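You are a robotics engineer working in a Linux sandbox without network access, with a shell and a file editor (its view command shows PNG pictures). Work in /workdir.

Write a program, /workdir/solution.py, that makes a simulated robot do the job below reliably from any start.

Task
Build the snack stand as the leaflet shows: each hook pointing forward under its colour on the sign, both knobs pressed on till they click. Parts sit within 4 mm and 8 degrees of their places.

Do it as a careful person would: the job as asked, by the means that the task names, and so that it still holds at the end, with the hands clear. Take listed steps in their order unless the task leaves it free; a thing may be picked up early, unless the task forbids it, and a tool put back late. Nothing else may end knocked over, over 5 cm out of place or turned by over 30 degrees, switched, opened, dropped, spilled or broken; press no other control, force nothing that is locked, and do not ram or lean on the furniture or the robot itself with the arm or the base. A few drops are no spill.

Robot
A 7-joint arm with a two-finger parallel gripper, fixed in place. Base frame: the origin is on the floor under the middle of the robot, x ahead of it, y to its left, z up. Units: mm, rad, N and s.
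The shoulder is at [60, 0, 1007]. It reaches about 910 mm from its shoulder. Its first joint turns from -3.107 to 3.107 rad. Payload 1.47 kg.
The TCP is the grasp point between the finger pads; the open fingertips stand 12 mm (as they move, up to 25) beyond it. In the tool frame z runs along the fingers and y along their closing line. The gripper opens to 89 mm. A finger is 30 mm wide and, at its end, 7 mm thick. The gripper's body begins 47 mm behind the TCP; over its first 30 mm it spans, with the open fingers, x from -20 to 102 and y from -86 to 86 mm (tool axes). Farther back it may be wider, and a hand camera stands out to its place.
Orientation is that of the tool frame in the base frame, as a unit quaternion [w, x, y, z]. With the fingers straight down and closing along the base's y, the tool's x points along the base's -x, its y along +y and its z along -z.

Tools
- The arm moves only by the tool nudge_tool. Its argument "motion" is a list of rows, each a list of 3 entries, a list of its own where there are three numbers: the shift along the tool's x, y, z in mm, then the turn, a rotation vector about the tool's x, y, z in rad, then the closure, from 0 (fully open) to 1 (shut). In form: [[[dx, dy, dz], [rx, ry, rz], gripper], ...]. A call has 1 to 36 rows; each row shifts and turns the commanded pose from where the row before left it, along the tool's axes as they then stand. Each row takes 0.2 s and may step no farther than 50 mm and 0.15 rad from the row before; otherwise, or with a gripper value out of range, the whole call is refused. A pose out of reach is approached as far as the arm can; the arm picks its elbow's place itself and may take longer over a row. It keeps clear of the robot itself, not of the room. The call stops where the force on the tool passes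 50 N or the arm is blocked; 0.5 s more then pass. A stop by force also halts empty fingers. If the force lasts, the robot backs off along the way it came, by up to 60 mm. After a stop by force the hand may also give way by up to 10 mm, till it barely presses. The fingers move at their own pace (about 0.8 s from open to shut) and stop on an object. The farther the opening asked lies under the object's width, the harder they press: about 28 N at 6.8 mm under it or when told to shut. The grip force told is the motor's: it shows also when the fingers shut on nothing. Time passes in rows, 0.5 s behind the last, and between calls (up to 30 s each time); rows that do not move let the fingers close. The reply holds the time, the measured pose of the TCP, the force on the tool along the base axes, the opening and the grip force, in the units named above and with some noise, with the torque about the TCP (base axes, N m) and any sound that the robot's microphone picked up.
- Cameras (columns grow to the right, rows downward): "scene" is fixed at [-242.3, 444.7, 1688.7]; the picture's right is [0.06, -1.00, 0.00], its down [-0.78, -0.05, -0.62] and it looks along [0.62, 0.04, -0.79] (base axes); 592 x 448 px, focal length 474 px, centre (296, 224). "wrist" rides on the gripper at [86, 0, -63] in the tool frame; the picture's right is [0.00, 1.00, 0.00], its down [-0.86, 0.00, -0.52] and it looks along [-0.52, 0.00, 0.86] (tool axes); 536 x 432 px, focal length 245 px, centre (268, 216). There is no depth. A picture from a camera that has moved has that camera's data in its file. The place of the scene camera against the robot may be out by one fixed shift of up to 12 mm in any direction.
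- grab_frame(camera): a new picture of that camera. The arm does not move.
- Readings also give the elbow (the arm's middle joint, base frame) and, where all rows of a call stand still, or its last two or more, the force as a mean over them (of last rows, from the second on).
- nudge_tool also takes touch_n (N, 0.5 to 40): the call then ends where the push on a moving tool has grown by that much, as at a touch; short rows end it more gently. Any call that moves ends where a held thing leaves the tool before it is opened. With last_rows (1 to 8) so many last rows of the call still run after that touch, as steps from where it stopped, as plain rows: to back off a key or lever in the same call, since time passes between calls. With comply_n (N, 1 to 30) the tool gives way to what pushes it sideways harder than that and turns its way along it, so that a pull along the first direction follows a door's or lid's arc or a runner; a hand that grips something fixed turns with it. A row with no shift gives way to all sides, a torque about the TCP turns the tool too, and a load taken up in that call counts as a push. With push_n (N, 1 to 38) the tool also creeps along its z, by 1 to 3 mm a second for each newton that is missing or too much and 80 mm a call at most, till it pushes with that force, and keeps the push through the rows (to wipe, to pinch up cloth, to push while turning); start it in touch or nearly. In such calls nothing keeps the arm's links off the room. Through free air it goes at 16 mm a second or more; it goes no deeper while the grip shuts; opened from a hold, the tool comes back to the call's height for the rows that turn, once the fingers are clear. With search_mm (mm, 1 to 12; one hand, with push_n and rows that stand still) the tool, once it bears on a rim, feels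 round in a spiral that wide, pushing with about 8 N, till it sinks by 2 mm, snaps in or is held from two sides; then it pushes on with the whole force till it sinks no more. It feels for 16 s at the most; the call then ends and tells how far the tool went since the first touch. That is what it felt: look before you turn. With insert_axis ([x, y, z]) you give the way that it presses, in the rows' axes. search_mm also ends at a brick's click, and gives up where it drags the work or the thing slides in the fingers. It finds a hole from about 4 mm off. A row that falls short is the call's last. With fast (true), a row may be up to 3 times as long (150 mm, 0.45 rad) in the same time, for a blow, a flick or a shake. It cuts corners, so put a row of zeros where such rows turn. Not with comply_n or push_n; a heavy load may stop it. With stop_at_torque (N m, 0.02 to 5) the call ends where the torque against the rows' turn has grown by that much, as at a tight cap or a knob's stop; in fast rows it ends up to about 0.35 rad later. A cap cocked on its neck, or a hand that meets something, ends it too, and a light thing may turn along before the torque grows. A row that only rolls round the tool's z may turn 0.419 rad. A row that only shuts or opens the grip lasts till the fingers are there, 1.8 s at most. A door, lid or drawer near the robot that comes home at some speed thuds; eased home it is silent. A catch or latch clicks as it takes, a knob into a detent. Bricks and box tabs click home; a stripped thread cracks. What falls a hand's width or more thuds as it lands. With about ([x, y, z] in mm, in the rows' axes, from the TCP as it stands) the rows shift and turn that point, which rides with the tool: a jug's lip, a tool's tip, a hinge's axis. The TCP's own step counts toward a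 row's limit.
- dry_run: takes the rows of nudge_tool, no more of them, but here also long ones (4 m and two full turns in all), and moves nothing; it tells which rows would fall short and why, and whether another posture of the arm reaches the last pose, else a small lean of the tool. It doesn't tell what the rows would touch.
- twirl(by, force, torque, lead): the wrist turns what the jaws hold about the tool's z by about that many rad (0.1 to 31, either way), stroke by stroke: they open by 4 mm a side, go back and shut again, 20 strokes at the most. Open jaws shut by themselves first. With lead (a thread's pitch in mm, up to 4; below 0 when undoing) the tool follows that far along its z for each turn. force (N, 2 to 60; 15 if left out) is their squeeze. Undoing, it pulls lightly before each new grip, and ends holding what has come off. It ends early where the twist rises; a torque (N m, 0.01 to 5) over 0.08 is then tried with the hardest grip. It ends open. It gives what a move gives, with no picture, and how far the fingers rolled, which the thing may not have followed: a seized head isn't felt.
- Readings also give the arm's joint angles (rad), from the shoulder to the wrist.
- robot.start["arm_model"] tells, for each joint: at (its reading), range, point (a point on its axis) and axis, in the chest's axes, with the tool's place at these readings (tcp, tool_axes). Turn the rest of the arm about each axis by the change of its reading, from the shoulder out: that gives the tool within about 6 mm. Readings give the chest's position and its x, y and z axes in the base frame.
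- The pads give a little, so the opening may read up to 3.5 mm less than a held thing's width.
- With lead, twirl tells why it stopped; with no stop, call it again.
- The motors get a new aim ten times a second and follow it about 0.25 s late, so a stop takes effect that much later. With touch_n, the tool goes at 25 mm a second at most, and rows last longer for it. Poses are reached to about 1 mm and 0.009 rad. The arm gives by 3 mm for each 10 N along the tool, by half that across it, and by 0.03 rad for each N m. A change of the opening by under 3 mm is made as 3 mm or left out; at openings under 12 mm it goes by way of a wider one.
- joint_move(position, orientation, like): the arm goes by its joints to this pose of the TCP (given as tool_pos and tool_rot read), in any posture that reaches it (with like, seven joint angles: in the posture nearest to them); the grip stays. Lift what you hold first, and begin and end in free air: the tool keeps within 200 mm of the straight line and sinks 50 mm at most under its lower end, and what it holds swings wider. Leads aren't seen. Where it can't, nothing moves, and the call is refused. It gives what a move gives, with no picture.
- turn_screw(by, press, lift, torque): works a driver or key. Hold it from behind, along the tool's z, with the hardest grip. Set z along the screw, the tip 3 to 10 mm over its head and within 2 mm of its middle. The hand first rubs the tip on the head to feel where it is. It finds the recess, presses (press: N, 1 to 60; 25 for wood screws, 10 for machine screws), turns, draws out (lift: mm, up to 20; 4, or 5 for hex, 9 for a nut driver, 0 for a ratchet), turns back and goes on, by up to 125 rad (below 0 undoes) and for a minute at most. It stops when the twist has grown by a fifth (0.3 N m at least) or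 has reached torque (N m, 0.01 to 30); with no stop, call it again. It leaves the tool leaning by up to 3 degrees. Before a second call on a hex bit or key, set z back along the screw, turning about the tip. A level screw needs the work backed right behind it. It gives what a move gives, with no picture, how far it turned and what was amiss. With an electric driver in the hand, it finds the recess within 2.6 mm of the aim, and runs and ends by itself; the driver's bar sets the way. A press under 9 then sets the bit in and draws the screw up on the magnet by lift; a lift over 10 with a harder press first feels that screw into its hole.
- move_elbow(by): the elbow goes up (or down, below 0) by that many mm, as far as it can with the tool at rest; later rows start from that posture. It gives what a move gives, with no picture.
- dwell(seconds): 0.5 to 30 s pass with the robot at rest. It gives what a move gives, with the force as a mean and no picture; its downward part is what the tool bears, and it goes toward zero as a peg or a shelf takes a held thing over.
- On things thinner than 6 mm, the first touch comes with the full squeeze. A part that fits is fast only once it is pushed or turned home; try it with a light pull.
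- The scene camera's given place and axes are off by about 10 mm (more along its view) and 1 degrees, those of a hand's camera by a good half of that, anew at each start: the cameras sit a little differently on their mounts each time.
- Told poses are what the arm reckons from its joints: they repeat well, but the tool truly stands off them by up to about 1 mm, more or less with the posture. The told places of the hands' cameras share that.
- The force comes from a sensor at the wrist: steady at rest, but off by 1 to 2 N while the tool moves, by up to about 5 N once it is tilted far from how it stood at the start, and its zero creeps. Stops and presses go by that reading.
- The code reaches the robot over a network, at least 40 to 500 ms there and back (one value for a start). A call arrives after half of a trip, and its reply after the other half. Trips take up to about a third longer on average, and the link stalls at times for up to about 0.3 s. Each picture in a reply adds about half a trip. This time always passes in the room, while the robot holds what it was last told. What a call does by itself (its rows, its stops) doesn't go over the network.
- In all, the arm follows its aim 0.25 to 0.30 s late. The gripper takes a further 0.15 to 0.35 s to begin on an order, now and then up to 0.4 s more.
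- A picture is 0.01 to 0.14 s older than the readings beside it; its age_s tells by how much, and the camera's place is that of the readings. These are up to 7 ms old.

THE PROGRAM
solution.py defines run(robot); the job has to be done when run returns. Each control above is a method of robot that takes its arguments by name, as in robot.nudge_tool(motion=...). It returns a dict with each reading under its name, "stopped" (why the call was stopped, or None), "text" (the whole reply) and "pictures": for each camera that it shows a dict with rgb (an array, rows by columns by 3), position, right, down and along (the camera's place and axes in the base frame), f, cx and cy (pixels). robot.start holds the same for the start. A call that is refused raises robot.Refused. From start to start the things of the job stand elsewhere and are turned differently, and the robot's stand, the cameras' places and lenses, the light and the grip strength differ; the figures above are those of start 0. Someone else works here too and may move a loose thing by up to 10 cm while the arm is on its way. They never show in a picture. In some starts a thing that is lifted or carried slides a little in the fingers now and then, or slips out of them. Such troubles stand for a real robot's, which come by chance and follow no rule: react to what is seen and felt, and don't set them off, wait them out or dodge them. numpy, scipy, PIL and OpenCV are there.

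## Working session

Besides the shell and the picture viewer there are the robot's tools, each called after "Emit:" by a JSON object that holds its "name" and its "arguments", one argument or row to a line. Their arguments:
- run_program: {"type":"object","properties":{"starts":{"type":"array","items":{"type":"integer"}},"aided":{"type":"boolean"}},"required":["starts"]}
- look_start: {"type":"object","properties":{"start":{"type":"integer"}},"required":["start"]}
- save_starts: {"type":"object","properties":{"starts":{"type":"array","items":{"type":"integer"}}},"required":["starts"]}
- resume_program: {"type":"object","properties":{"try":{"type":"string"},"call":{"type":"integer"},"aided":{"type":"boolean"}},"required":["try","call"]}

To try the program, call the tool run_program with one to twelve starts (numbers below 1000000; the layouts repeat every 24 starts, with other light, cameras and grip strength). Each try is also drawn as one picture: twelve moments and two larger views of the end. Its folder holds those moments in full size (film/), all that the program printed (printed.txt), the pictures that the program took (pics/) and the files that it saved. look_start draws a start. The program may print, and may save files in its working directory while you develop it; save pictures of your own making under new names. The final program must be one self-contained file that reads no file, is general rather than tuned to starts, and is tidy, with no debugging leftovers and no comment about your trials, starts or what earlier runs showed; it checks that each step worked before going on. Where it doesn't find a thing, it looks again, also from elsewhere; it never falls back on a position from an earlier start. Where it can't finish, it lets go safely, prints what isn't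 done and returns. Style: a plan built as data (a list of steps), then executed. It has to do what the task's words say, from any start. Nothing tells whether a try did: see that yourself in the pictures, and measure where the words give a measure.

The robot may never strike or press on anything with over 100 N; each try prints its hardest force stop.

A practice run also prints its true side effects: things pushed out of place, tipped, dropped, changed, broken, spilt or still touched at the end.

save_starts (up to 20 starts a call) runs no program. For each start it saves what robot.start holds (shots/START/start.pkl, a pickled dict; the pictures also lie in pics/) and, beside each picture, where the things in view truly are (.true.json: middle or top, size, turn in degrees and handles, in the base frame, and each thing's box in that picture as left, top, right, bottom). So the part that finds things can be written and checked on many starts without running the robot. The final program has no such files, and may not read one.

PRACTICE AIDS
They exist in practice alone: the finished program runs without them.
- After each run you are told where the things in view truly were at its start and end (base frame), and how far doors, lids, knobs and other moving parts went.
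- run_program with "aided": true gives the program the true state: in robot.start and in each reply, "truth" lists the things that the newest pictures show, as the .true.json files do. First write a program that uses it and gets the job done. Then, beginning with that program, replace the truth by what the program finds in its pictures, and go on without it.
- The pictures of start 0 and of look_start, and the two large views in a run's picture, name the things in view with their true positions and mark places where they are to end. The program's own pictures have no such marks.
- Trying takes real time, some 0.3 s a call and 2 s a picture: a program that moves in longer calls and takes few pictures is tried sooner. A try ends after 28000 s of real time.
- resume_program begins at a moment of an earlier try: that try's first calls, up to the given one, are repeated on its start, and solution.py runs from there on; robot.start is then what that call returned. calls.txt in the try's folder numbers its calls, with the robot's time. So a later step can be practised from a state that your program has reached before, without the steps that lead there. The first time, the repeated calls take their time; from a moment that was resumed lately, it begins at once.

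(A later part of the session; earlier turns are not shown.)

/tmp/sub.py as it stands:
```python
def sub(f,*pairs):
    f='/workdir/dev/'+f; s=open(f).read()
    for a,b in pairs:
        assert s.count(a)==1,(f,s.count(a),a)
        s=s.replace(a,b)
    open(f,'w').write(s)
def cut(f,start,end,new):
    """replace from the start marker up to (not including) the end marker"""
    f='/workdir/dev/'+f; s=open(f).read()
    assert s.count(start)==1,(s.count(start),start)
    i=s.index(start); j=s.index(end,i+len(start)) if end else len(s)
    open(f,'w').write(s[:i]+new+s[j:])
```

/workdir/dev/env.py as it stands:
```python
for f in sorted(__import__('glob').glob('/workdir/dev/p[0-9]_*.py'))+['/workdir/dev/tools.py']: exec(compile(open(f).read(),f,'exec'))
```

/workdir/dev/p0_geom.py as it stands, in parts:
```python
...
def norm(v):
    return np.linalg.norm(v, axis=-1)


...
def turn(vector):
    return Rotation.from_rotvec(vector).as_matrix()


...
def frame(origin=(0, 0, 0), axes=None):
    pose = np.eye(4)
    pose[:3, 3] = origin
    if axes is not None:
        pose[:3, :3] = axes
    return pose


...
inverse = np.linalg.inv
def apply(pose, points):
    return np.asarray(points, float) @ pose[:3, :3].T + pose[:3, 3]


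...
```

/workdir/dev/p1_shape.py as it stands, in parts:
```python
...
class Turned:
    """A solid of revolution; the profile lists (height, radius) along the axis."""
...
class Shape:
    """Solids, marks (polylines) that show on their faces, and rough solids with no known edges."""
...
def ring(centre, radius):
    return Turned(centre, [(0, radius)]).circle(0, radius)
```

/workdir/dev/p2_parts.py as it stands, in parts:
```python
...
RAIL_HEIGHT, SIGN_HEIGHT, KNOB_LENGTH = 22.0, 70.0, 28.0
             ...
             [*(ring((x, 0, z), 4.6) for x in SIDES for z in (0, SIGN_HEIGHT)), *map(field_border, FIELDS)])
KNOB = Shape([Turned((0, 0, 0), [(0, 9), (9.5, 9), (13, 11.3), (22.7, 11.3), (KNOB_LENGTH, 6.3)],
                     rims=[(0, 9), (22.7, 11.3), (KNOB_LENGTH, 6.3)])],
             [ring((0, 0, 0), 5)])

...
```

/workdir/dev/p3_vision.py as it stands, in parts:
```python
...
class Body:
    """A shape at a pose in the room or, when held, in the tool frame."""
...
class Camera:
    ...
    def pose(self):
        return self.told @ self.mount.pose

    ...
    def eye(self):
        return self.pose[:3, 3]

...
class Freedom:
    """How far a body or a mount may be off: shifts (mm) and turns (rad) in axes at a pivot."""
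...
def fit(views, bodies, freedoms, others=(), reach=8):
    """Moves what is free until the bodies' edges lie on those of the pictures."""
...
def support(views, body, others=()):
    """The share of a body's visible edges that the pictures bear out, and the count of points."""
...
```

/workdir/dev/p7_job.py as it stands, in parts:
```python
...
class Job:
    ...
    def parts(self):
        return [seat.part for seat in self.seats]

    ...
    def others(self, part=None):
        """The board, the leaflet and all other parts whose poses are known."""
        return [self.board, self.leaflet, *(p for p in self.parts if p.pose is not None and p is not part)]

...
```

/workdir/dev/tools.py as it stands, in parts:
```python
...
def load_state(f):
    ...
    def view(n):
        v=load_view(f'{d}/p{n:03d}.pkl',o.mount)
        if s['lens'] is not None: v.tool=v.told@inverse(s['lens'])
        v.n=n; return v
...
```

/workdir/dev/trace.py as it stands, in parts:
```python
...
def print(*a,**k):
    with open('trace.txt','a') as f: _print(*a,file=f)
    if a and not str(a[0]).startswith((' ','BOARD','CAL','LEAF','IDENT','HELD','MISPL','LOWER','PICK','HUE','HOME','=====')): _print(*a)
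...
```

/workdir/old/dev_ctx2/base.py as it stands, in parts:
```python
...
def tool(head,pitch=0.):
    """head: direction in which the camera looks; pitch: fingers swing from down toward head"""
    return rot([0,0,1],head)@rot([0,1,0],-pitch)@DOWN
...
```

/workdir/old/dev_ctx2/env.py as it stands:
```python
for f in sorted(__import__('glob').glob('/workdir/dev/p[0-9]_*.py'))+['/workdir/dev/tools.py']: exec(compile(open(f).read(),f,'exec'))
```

View /workdir/v/m.png

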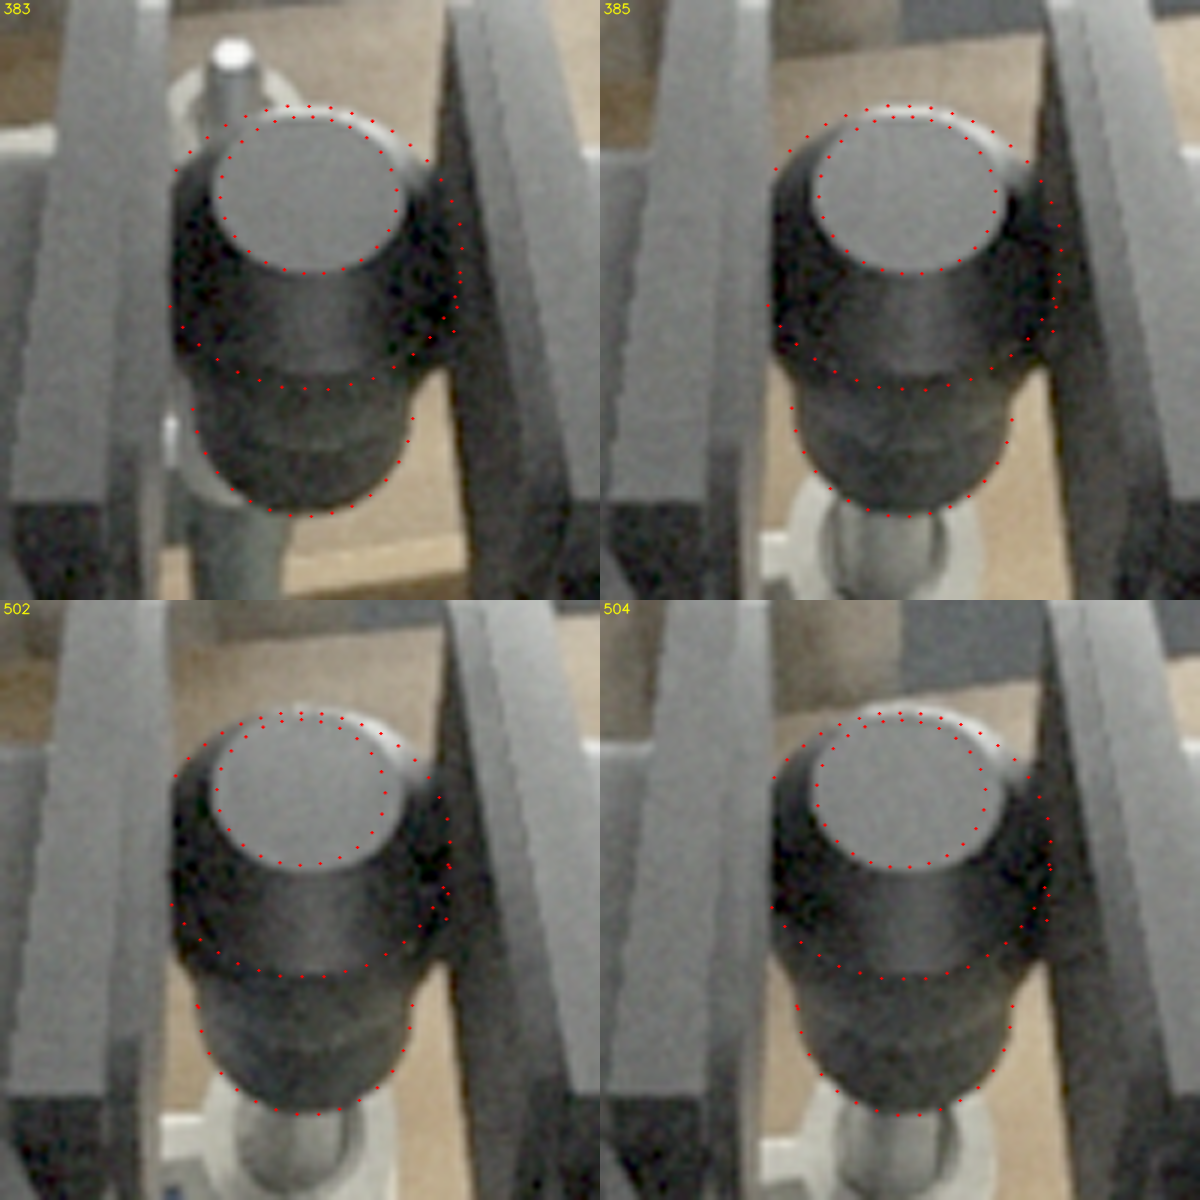

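```bash
cd /workdir/dev; cat > /tmp/a.py <<'E'
exec(open('env.py').read())
cases=[]
for r in (1,2,4,12,18,23):
    for f in sorted(glob.glob(f'../runs/019_start{r}/s*_ident.pkl'))+sorted(glob.glob(f'../runs/019_start{r}/s*_held.pkl')):
        S=load_state(f); n=int(f.split('/s')[-1][:3])
        for i in (7,8):
            k=S.parts[i]
            if k.pose is None: continue
            if 'held' in f and k.held: cases.append(('held',[S.view(n)],k,S.others(k)))
            elif 'ident' in f and S.raw['views'][i] and S.raw['views'][i][-1]==n: cases.append(('ident',[S.view(m) for m in S.raw['views'][i]],k,S.others(k)))
cases=cases[::2]
print(len(cases),sum(c[0]=='held' for c in cases))
def model(p):
    rn,z0,z1,rh,z2,rt,L,hole=p
    return Shape([Turned((0,0,0),[(0,rn),(z0,rn),(z1,rh),(z2,rh),(L,rt)],rims=[(0,rn),(z2,rh),(L,rt)])],[ring((0,0,0),hole)])
def score(p):
    sh=model(p); t=[]
    for kind,V,k,O in cases:
        b=Body(sh,k.pose,k.held)
        fit(V,[b],[Freedom(b,(.6,.6,.6),(.03,.03,.03),sh.middle)],O,4)
        t.append(support(V,b,O)[0])
    return np.mean(t)
p=np.array([9,9.5,13,11.3,22.7,6.3,28,5.]); best=score(p); print(best)
for step in (.6,.3):
  for i in (5,4,3,0,1,2,7,6):
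    for s in (1,-1):
        ok=False
        while True:
            q=p.copy(); q[i]+=s*step*(2 if i in(1,2) else 1); v=score(q)
            if v>best: p,best,ok=q,v,True
            else: break
        if ok: break
    print(step,i,p,round(best,3),flush=True)
E
OMP_NUM_THREADS=1 timeout 570 python3 /tmp/a.py
```

```text
37 17
0.5527435833742976
0.6 5 [ 9.   9.5 13.  11.3 22.7  6.9 28.   5. ] 0.588
0.6 4 [ 9.   9.5 13.  11.3 22.7  6.9 28.   5. ] 0.588
0.6 3 [ 9.   9.5 13.  11.3 22.7  6.9 28.   5. ] 0.588
0.6 0 [ 9.   9.5 13.  11.3 22.7  6.9 28.   5. ] 0.588
0.6 1 [ 9.  10.7 13.  11.3 22.7  6.9 28.   5. ] 0.589
0.6 2 [ 9.  10.7 14.2 11.3 22.7  6.9 28.   5. ] 0.592
0.6 7 [ 9.  10.7 14.2 11.3 22.7  6.9 28.   5.6] 0.594
0.6 6 [ 9.  10.7 14.2 11.3 22.7  6.9 28.   5.6] 0.594
0.3 5 [ 9.  10.7 14.2 11.3 22.7  6.9 28.   5.6] 0.594
0.3 4 [ 9.  10.7 14.2 11.3 23.   6.9 28.   5.6] 0.599
0.3 3 [ 9.  10.7 14.2 11.3 23.   6.9 28.   5.6] 0.599
0.3 0 [ 9.3 10.7 14.2 11.3 23.   6.9 28.   5.6] 0.602
0.3 1 [ 9.3 11.3 14.2 11.3 23.   6.9 28.   5.6] 0.604
0.3 2 [ 9.3 11.3 14.2 11.3 23.   6.9 28.   5.6] 0.604
0.3 7 [ 9.3 11.3 14.2 11.3 23.   6.9 28.   5.6] 0.604
0.3 6 [ 9.3 11.3 14.2 11.3 23.   6.9 28.   5.6] 0.604
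```

```bash
cd /workdir/dev; cat > /tmp/held.py <<'E'
import re,sys,glob,numpy as np
np.set_printoptions(suppress=True,precision=1,linewidth=170)
from collections import defaultdict
D=defaultdict(list)
for f in sorted(glob.glob(f'/workdir/runs/{sys.argv[1]}*/trace.txt')):
    for l in open(f):
        m=re.match(r'HELD (\w+) off ([\d.]+) vs grip \[(.*?)\] \[(.*?)\] ([\d.]+)/(\d+) \| est-true \[(.*?)\] true \[(.*?)\]',l)
        if m:
            e=np.array(eval(m[7])); g=np.array(m[3].split(),float)
            D[m[1]].append((f.split('/')[3],e,g,np.array(m[4].split(),float),float(m[5]),float(m[2])))
for k,v in D.items():
    E=np.array([x[1] for x in v]); print(k,len(v),'median',np.median(E,0),'p90 abs',np.percentile(np.abs(E),90,axis=0))
    last=None
    for x in v:
        if (np.linalg.norm(x[1][:2])>2.5 or np.linalg.norm(x[2])>4) and x[0]!=last: print('   ',*x); last=x[0]
E
python3 /tmp/held.py 019; grep -h "LOWERED" ../runs/019_start{1,2,4,12,18,23,7}/trace.txt | awk '{print $3,$5}' | sort -k2,2n -k1,1n | awk '{a[$2]=a[$2]" "$1} END{for(k in a)print k":"a[k]}'
```

```text
knob 142 median [-0.1 -0.1  0.9] p90 abs [2.  3.5 4.2]
    019_start12 [ 1.9 -2.   0.6] [ 1.4  0.7 -1.3] [ 1.9 -7.8 16.6] 0.47 2.3
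    019_start17 [2.1 2.  0.6] [ 1.1 -0.7 -0.7] [ -7.3 -32.7   0.2] 0.68 2.1
    019_start4 [ 0.1 -3.   0.5] [ 1.   0.1 -1.3] [ 3.7 -2.6 -4.8] 0.47 1.8
    019_start6 [-1.7 -1.9  0.1] [ 0.3 -0.6 -0.8] [-7.1 32.5 -4. ] 0.59 0.2
post 55 median [ 0.4  0.2 -0.2] p90 abs [3.8 4.4 5.1]
    019_start12 [ 0.7 -1.   1.8] [ 5.  -0.2 -0.7] [ -4.9 -49.2  -0.3] 0.42 13.3
    019_start2 [-0.2 -2.2 -4. ] [-2.9  0.5  2.8] [3.3 2.4 0.8] 0.46 0.3
    019_start22 [4.1 3.7 0.3] [0.6 1.  0.4] [ 0.  -6.2 -4. ] 0.47 15.4
    019_start23 [ 0.3 -5.1 -6.5] [-9.3 -0.7  6.7] [-2.3 35.   0.1] 0.53 10.5
rail 19 median [ 0.1  0.  -0.9] p90 abs [1.6 1.  3.1]
hook 56 median [-0.3  0.6 -1.4] p90 abs [1.9 1.8 2.8]
    019_start17 [2.  1.6 0.7] [ 0.5 -0.2  2.6] [ 0.8 14.9  6.4] 0.45 3.7
    019_start23 [-2.2  1.2 -3.1] [-2.1  0.7 -0.5] [32.5 50.5 21.5] 0.56 1.5
    019_start4 [-2.9 -0.9 -1.8] [-2.3  0.1  1.1] [ 9.6 28.1 25.4] 0.49 1.1
sign 17 median [ 0.2  0.2 -1.3] p90 abs [1.5 1.4 3.2]
0: -2.0 -1.9 -1.7 -1.6 -1.3
14: 0.8 3.9 4.0
16: 1.0 1.3 1.7 3.7 3.9 3.9 5.4 5.4 6.1 14.5 14.5
22: -0.8 -0.7 -0.6 0.0 0.1 0.4
24: -1.2 -1.2 -1.1 -1.0 -1.0 -0.4 -0.2 -0.0 0.4 0.4 0.7 0.9 2.0
26: 0.5
38: -3.0 -1.0 -0.2 -0.2 -0.1 0.2 0.5 0.5 1.2 1.4 1.6 1.8 2.2 2.5 4.2 4.5
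86: -2.5 -2.0 -1.8 -0.0 0.8 1.7
108: -0.6 -0.6 0.2 0.4 0.9 1.0 1.1
```

```bash
cd /workdir/dev; python3 - <<'E'
exec(open('/tmp/sub.py').read())
sub('p2_parts.py',
('''KNOB = Shape([Turned((0, 0, 0), [(0, 9), (9.5, 9), (13, 11.3), (22.7, 11.3), (KNOB_LENGTH, 6.3)],
                     rims=[(0, 9), (22.7, 11.3), (KNOB_LENGTH, 6.3)])],
             [ring((0, 0, 0), 5)])''','''KNOB = Shape([Turned((0, 0, 0), [(0, 9.2), (11.2, 9.2), (14.2, 11.3), (23, 11.3), (KNOB_LENGTH, 7)],
                     rims=[(0, 9.2), (23, 11.3), (KNOB_LENGTH, 7)])],
             [ring((0, 0, 0), 5.5)])'''))
E
cat > t_held.py <<'E'
exec(open('/workdir/dev/env.py').read())
import re
NAMES={'post':'stand post','rail':'hook rail','hook':'packet hook','sign':'snack sign','knob':'end knob'}
def cases(pat):
    for d in sorted(glob.glob(f'/workdir/runs/{pat}')):
        n=0;k=0
        for l in open(d+'/trace.txt'):
            m=re.match(r'  #(\d+) ',l)
            if m: n=int(m[1])
            m=re.match(r'PICK (\w+) cost \S+ (\(.*?\))',l)
            if m: point=eval(m[2]); k=0
            m=re.match(r'HELD (\w+) off ([\d.]+) vs grip \[(.*?)\] \[(.*?)\]',l)
            if m:
                k+=1
                if k>2 or n>560: continue
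                S=load_state(f'{d}/s{n:03d}_held.pkl'); p=[p for p in S.parts if p.held][0]; v=S.view(n)
                slid=frame(np.array(m[3].split(),float),turn(np.array(m[4].split(),float)/1000))
                T=[t['centre'] for t in v.truth if t['name']==NAMES[m[1]]]
                if not T: continue
                c=min(T,key=lambda c:norm(apply(v.tool,p.middle)-c))
                yield d.split('/')[-1],n,m[1],S,v,p,inverse(slid)@p.pose,point,np.array(c)
def one(v,p,O,taken,point,shifts,turns,reach):
    t=Body(p.shape,taken,True); fit([v],[t],[Freedom(t,shifts,turns,point,np.eye(3))],O,reach); return t,support([v],t,O)[0]
if __name__=='__main__':
    from collections import defaultdict
    R=defaultdict(lambda:defaultdict(list))
    for d,n,kind,S,v,p,taken,point,c in cases('019_start*'):
        O=S.others(p); st=min(.04,1/p.shape.radius)
        def err(pose): return S.board.pose[:3,:3].T@(apply(v.tool@pose,p.shape.middle)-c)
        R[kind]['taken'].append((d,err(taken),0)); R[kind]['run'].append((d,err(p.pose),0))
        for name,a in dict(old=((1,.6,.7),(st,1/45,st),8),tight=((.5,.3,.15),(st/3,.008,st/3),8),tighter=((.3,.2,.06),(st/6,.004,st/6),8),wide=((7,.3,5),(st/3,.15,st/3),26)).items():
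            t,s=one(v,p,O,taken,point,*a); R[kind][name].append((d,err(t.pose),s))
    pickle.dump({k:dict(v) for k,v in R.items()},open('/tmp/R.pkl','wb'))
    for kind in R:
        for name,x in R[kind].items():
            E=np.array([e for _,e,_ in x]); s=np.array([s for *_,s in x])
            print(f'{kind} {name:8s} n={len(E)} mean',E.mean(0),'std',E.std(0),'max',np.abs(E).max(0),'support %.2f min %.2f'%(s.mean(),s.min()))
        for ref in ('tight','tighter'): print('   wide gain over',ref,np.sort([w[2]-t[2] for w,t in zip(R[kind]['wide'],R[kind][ref])])[-6:])
E
OMP_NUM_THREADS=1 timeout 570 python3 t_held.py
```

```text
knob taken    n=60 mean [ 0.34  0.08 -0.36] std [1.03 0.86 0.55] max [2.42 2.14 1.84] support 0.00 min 0.00
knob run      n=60 mean [ 0.1  -0.6   0.75] std [1.1  1.61 1.42] max [2.38 4.96 4.66] support 0.00 min 0.00
knob old      n=60 mean [ 0.21 -0.14 -0.31] std [0.82 1.05 0.6 ] max [1.83 2.86 1.54] support 0.64 min 0.54
knob tight    n=60 mean [ 0.24 -0.02 -0.55] std [0.92 0.95 0.58] max [1.89 2.23 2.06] support 0.61 min 0.47
knob tighter  n=60 mean [ 0.25  0.01 -0.54] std [0.94 0.93 0.54] max [1.97 2.16 1.66] support 0.59 min 0.41
knob wide     n=60 mean [ 0.21 -0.19 -0.18] std [0.83 1.11 0.71] max [1.88 3.41 1.75] support 0.64 min 0.54
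   wide gain over tight [0.07 0.08 0.09 0.09 0.13 0.15]
   wide gain over tighter [0.1  0.1  0.13 0.14 0.2  0.23]
post taken    n=38 mean [ 0.18  0.14 -0.  ] std [0.9  1.59 0.94] max [3.17 4.56 2.36] support 0.00 min 0.00
post run      n=38 mean [ 0.13  0.13 -0.08] std [1.   1.48 1.59] max [4.12 5.09 6.55] support 0.00 min 0.00
post old      n=38 mean [0.11 0.34 0.01] std [1.03 1.17 0.82] max [4.12 3.75 2.34] support 0.46 min 0.22
post tight    n=38 mean [0.15 0.38 0.04] std [0.99 1.4  0.95] max [3.04 4.71 2.47] support 0.43 min 0.26
post tighter  n=38 mean [0.17 0.29 0.01] std [0.96 1.46 0.96] max [3.2  4.65 2.48] support 0.42 min 0.25
post wide     n=38 mean [0.09 0.25 0.39] std [0.8  1.45 2.24] max [1.59 4.69 5.98] support 0.47 min 0.32
   wide gain over tight [0.06 0.06 0.07 0.08 0.11 0.13]
   wide gain over tighter [0.07 0.08 0.09 0.1  0.14 0.15]
rail taken    n=18 mean [ 0.29  0.11 -0.2 ] std [1.27 0.74 2.14] max [2.2  1.17 4.28] support 0.00 min 0.00
rail run      n=18 mean [ 0.19  0.02 -1.19] std [1.07 0.66 1.48] max [1.86 1.35 3.74] support 0.00 min 0.00
rail old      n=18 mean [ 0.18  0.02 -1.11] std [1.06 0.65 1.6 ] max [1.86 1.35 3.75] support 0.52 min 0.44
rail tight    n=18 mean [ 0.07  0.07 -0.59] std [1.07 0.67 2.05] max [1.77 1.38 3.63] support 0.51 min 0.42
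rail tighter  n=18 mean [ 0.04  0.07 -0.35] std [1.1  0.72 2.14] max [1.8  1.38 4.12] support 0.50 min 0.40
rail wide     n=18 mean [-0.81  0.02 -3.07] std [2.98 0.73 6.45] max [11.02  1.47 13.37] support 0.51 min 0.32
   wide gain over tight [0.01 0.02 0.04 0.07 0.07 0.1 ]
   wide gain over tighter [0.04 0.05 0.07 0.07 0.08 0.12]
hook taken    n=52 mean [ 0.51  0.65 -0.85] std [0.86 1.   1.37] max [2.04 2.05 3.4 ] support 0.00 min 0.00
hook run      n=52 mean [-0.28  0.52 -1.43] std [1.1  1.   1.16] max [2.9  1.98 3.43] support 0.00 min 0.00
hook old      n=52 mean [-0.19  0.51 -1.35] std [1.1  1.   1.12] max [2.55 2.   3.47] support 0.48 min 0.38
hook tight    n=52 mean [ 0.18  0.53 -0.88] std [1.17 0.98 1.27] max [3.86 2.15 2.97] support 0.44 min 0.35
hook tighter  n=52 mean [ 0.28  0.55 -0.82] std [1.09 1.   1.29] max [3.8  2.17 3.11] support 0.42 min 0.31
hook wide     n=52 mean [-0.73  0.5  -2.01] std [0.99 1.   1.19] max [3.11 2.2  4.17] support 0.48 min 0.37
   wide gain over tight [0.08 0.1  0.1  0.11 0.12 0.14]
   wide gain over tighter [0.11 0.11 0.12 0.13 0.14 0.14]
sign taken    n=16 mean [-0.06 -0.04 -0.35] std [1.06 0.85 0.76] max [1.96 1.43 2.29] support 0.00 min 0.00
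sign run      n=16 mean [ 0.09 -0.16 -1.16] std [0.86 0.86 1.58] max [1.53 1.75 3.33] support 0.00 min 0.00
sign old      n=16 mean [ 0.11 -0.05 -1.02] std [0.84 1.03 1.56] max [1.52 2.24 3.33] support 0.65 min 0.58
sign tight    n=16 mean [ 0.2  -0.16 -0.01] std [0.82 0.94 1.02] max [1.65 1.91 2.46] support 0.59 min 0.49
sign tighter  n=16 mean [ 0.11 -0.13 -0.06] std [0.92 0.9  0.91] max [1.61 1.8  2.32] support 0.56 min 0.40
sign wide     n=16 mean [-0.39 -0.18 -2.88] std [0.77 0.82 2.28] max [1.57 1.61 7.95] support 0.65 min 0.57
   wide gain over tight [0.07 0.08 0.11 0.12 0.13 0.15]
   wide gain over tighter [0.09 0.12 0.14 0.14 0.16 0.24]
```

```bash
cd /workdir/dev; grep -H "HELD rail\|PICK rail\|IDENT rail" ../runs/019_start*/trace.txt | sed 's/..\/runs\/019_//; s/trace.txt//' | cut -c1-190 | head -44; for s in 1 2 4 6 7 12 17 18 22 23; do grep "^CAL" ../runs/019_start$s/trace.txt | tail -1 | cut -c1-140; done
```

```text
start1/:IDENT rail True [-345.9, -83.5, 0.0] [0, 0, 29] [0.65, 0.56] | est-true [1.0, 0.2, -0.5] true [-347.0, -84.0, 12.0] yaw 137.0 tilt 0
start1/:IDENT rail True [-346.4, -82.8, 1.7] [14, 4, 30] [0.71, 0.58] | est-true [0.5, 0.7, 1.2] true [-347.0, -84.0, 12.0] yaw 137.0 tilt 0
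start1/:PICK rail cost 3.1 (45, 0, 16) spot [0.0, 0.0, 16.0] tilt 0.52 -> 0.52 goal [-0.0, 100.0, 165.5] [0, 0, 3142]
start1/:HELD rail off 7.9 vs grip [-1.98  0.07  0.25] [-1.82 39.   -0.54] 0.44/116 | est-true [1.4, 0.3, 1.4] true [1.0, 49.0, 291.0] yaw -45.0 tilt 4
start1/:HELD rail off 5.0 vs grip [-3.09  0.    0.48] [-3.3  63.69 -0.92] 0.50/117 | est-true [1.4, 0.4, 0.0] true [-1.0, 100.0, 293.0] yaw -45.0 tilt 2
start1/:HELD rail off 1.3 vs grip [-3.31  0.02  0.91] [-2.69 68.19 -0.41] 0.55/118 | est-true [1.2, -0.1, -0.6] true [-1.0, 101.0, 296.0] yaw -45.0 tilt 0
start1/:IDENT rail True [-0.7, 100.0, 165.6] [0, 26, -3139] [0.66, 0.61] | est-true [0.4, 0.1, -0.9] true [-1.0, 100.0, 178.0] yaw -45.0 tilt 0
start12/:IDENT rail True [-323.3, -124.5, -0.6] [4, 0, -257] [0.66, 0.68] | est-true [0.7, 0.0, -0.5] true [-324.0, -125.0, 11.0] yaw -105.0 tilt 0
start12/:IDENT rail True [-323.0, -124.7, -0.6] [2, 0, -258] [0.67, 0.71] | est-true [1.0, -0.1, -0.6] true [-324.0, -125.0, 11.0] yaw -105.0 tilt 0
start12/:PICK rail cost 2.3 (-45, 0, 6) spot [-0.0, 0.0, 16.0] tilt 0.26 -> 0.26 goal [0.0, 100.0, 187.5] [0, 3142, 0]
start12/:HELD rail off 2.7 vs grip [-1.08  0.4  -0.21] [ 0.63 11.13 -1.12] 0.49/123 | est-true [0.8, -0.4, -0.9] true [-2.0, 50.0, 295.0] yaw 90.0 tilt 0
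start12/:HELD rail off 0.7 vs grip [-1.03  0.28 -0.36] [-0.1   8.23 -0.07] 0.53/123 | est-true [1.3, -0.1, -0.6] true [-2.0, 100.0, 296.0] yaw 90.0 tilt 0
start12/:IDENT rail True [-0.8, 100.6, 187.5] [-1, 3141, 0] [0.59, 0.59] | est-true [0.1, -0.8, -0.4] true [-1.0, 101.0, 177.0] yaw 90.0 tilt 0
start14/:IDENT rail True [-375.3, -1.1, -0.6] [-6, -21, 2972] [0.65, 0.62] | est-true [2.1, 0.1, -0.1] true [-378.0, -1.0, 11.0] yaw -55.0 tilt 0
start17/:IDENT rail True [-360.2, -136.9, 0.0] [0, 0, 180] [0.63, 0.65] | est-true [1.4, 1.2, -0.7] true [-362.0, -138.0, 12.0] yaw -35.0 tilt 0
start17/:IDENT rail True [-360.3, -136.9, 0.0] [0, 0, 179] [0.62, 0.65] | est-true [1.3, 1.1, -0.7] true [-362.0, -138.0, 12.0] yaw -35.0 tilt 0
start17/:PICK rail cost 2.2 (-45, 0, 16) spot [-0.0, 0.0, 19.0] tilt 0.26 -> 0.26 goal [-0.0, 100.0, 165.5] [0, 0, 0]
start17/:HELD rail off 2.2 vs grip [-0.57 -0.77 -0.01] [-6.08  7.41  1.34] 0.53/133 | est-true [1.9, 0.3, -2.7] true [-1.0, 48.0, 298.0] yaw -45.0 tilt 1
start17/:HELD rail off 1.5 vs grip [-0.79 -0.51 -0.23] [-4.11 13.87 -2.94] 0.57/128 | est-true [1.7, 0.6, -2.7] true [-1.0, 99.0, 297.0] yaw -45.0 tilt 1
start17/:IDENT rail True [-1.3, 100.1, 164.8] [17, -3, -2] [0.58, 0.61] | est-true [0.9, 0.3, -1.8] true [-2.0, 100.0, 178.0] yaw -45.0 tilt 0
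start18/:IDENT rail True [-290.8, -129.8, -1.0] [20, -2, -9] [0.68, 0.7] | est-true [-0.8, 0.9, -0.9] true [-290.0, -131.0, 11.0] yaw -46.0 tilt 0
start18/:IDENT rail True [-290.9, -130.3, -1.0] [-7, -1, -9] [0.72, 0.68] | est-true [-0.7, 0.7, -0.8] true [-290.0, -131.0, 11.0] yaw -46.0 tilt 0
start18/:PICK rail cost 2.2 (-45, 0, 16) spot [-0.0, 0.0, 16.0] tilt 0.26 -> 0.26 goal [0.0, 100.0, 165.5] [0, 0, 3142]
start18/:HELD rail off 2.8 vs grip [-1.53  0.01  0.29] [1.46 9.61 0.1 ] 0.51/124 | est-true [-0.1, 0.5, -1.0] true [-1.0, 50.0, 294.0] yaw 135.0 tilt 1
start18/:HELD rail off 0.5 vs grip [-1.58  0.05  0.18] [ 1.23 11.89 -1.71] 0.52/124 | est-true [0.1, 0.9, -1.0] true [0.0, 98.0, 294.0] yaw 135.0 tilt 0
start18/:IDENT rail True [0.4, 99.9, 164.8] [4, -2, -3138] [0.61, 0.55] | est-true [-0.4, 1.4, -1.1] true [1.0, 99.0, 177.0] yaw 135.0 tilt 0
start2/:IDENT rail True [-338.1, -122.0, 0.3] [59, -4, 80] [0.48, 0.7] | est-true [-0.2, 0.5, 0.0] true [-338.0, -123.0, 11.0] yaw 94.0 tilt 0
start2/:IDENT rail True [-337.9, -123.9, -1.4] [-4, 1, 77] [0.5, 0.57] | est-true [0.0, -0.6, -1.7] true [-338.0, -123.0, 11.0] yaw 94.0 tilt 0
start2/:PICK rail cost 2.6 (-45, 0, 6) spot [-0.0, 0.0, 19.0] tilt 0.26 -> 0.26 goal [0.0, 100.0, 187.5] [3142, 0, 0]
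start2/:HELD rail off 0.9 vs grip [-0.13 -0.08 -0.16] [-3.66  3.88 -0.93] 0.45/126 | est-true [-0.1, 0.1, -0.8] true [1.0, 50.0, 296.0] yaw 90.0 tilt 0
start2/:HELD rail off 0.6 vs grip [-0.24 -0.1  -0.2 ] [-5.59  6.32 -1.93] 0.50/126 | est-true [-0.5, -0.0, -0.3] true [1.0, 100.0, 294.0] yaw 90.0 tilt 1
start2/:IDENT rail True [-0.3, 99.7, 188.3] [3071, 9, 10] [0.46, 0.58] | est-true [-1.1, -1.2, 0.1] true [1.0, 100.0, 177.0] yaw 90.0 tilt 0
start22/:IDENT rail True [-360.8, 97.4, -1.1] [12, 0, -40] [0.69, 0.66] | est-true [0.5, -0.8, -2.4] true [-361.0, 98.0, 12.0] yaw 133.0 tilt 0
start23/:IDENT rail True [-261.3, -92.7, -1.2] [-9, 1, -337] [0.73, 0.78] | est-true [-0.9, 0.9, -1.7] true [-260.0, -93.0, 12.0] yaw -109.0 tilt 0
start23/:IDENT rail True [-261.4, -92.7, -1.2] [-6, 0, -338] [0.73, 0.74] | est-true [-1.0, 0.9, -1.8] true [-260.0, -93.0, 12.0] yaw -109.0 tilt 0
start23/:PICK rail cost 2.4 (-45, 0, 6) spot [-0.0, 0.0, 19.0] tilt 0.26 -> 0.26 goal [-0.0, 100.0, 187.5] [3142, 0, 0]
start23/:HELD rail off 5.6 vs grip [-0.95 -0.08 -0.31] [-2.77 31.61  1.2 ] 0.54/106 | est-true [-1.6, 1.0, -3.7] true [3.0, 49.0, 297.0] yaw -90.0 tilt 0
start23/:HELD rail off 2.7 vs grip [-0.47 -0.18 -0.6 ] [-4.99 18.67  0.76] 0.59/110 | est-true [-1.4, 1.0, -2.5] true [2.0, 99.0, 298.0] yaw -90.0 tilt 2
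start23/:IDENT rail True [0.4, 100.2, 189.3] [3119, -4, -11] [0.6, 0.54] | est-true [-1.3, 1.4, 0.7] true [2.0, 99.0, 178.0] yaw -90.0 tilt 0
start4/:IDENT rail True [-310.9, -15.3, 0.4] [0, -79, -2938] [0.6, 0.65] | est-true [-0.4, -2.5, 0.7] true [-311.0, -12.0, 11.0] yaw 147.0 tilt 0
start4/:IDENT rail True [-312.1, -10.0, 0.4] [-22, 272, -2925] [0.73, 0.51] | est-true [-1.1, 0.3, 0.5] true [-311.0, -12.0, 11.0] yaw 147.0 tilt 0
start4/:PICK rail cost 3.3 (45, 0, 6) spot [-0.0, 0.0, 19.0] tilt 0.32 -> 0.26 goal [0.0, 100.0, 187.5] [0, 3142, 0]
start4/:HELD rail off 6.6 vs grip [-0.64  0.34 -0.07] [ 8.24 36.56 -1.4 ] 0.48/130 | est-true [-0.9, -0.4, 1.2] true [1.0, 50.0, 292.0] yaw 135.0 tilt 2
start4/:HELD rail off 1.2 vs grip [-0.83  0.3  -0.01] [ 6.4  42.38 -0.79] 0.52/127 | est-true [-1.3, -0.8, 0.4] true [1.0, 101.0, 292.0] yaw 135.0 tilt 0
CAL [428.31 399.72 748.48] yaw -0.7858 mount [0.36 7.25 2.78] [ 6.81  0.85 11.77] support 0.58
CAL [434.87 -70.02 748.74] yaw -1.5718 mount [-4.37 -0.94  4.74] [ 5.06 -2.56 -1.47] support 0.50
CAL [426.41 399.21 749.29] yaw -0.7846 mount [4.6  1.95 3.  ] [ 0.1   4.68 -8.53] support 0.56
CAL [391.77 363.17 748.13] yaw -0.7856 mount [ -5.81 -13.59  -0.85] [-1.73  7.84  2.24] support 0.51
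CAL [393.43 363.97 749.13] yaw -0.7854 mount [-3.26 -2.16  4.43] [ 0.11 -2.9  14.86] support 0.51
CAL [484.66 -20.97 749.09] yaw -1.5706 mount [0.35 2.43 4.58] [-0.86  5.12  7.78] support 0.59
CAL [358.01 399.17 748.31] yaw -0.7874 mount [-5.42 11.56  1.21] [ -7.55 -11.96   3.74] support 0.54
CAL [286.85 400.77 749.14] yaw -0.7843 mount [-3.71 -1.81  8.23] [-4.85  2.56  9.99] support 0.58
CAL [392.17 363.21 747.76] yaw -0.7853 mount [0.36 0.03 1.26] [ -4.61   4.53 -14.95] support 0.56
CAL [436.49 130.6  748.46] yaw -1.5708 mount [  2.11   2.28 -11.87] [ 6.49 -9.82 -0.87] support 0.54
```

```bash
cd /workdir; wc -l dev/p*.py; cat dev/build.sh
```

```text
   98 dev/p0_geom.py
  155 dev/p1_shape.py
  106 dev/p2_parts.py
  217 dev/p3_vision.py
   82 dev/p4_scan.py
  346 dev/p5_plan.py
  128 dev/p6_arm.py
  604 dev/p7_job.py
 1736 total
#!/bin/bash
# build.sh [extra files]: dev build with tracing;  build.sh final: the plain program
cd /workdir/dev
if [ "$1" = final ]; then cat p[0-9]_*.py > ../solution.py; else cat p[0-9]_*.py debug.py trace.py "$@" > ../solution.py; fi
python3 -c "exec(open('../solution.py').read())"
```

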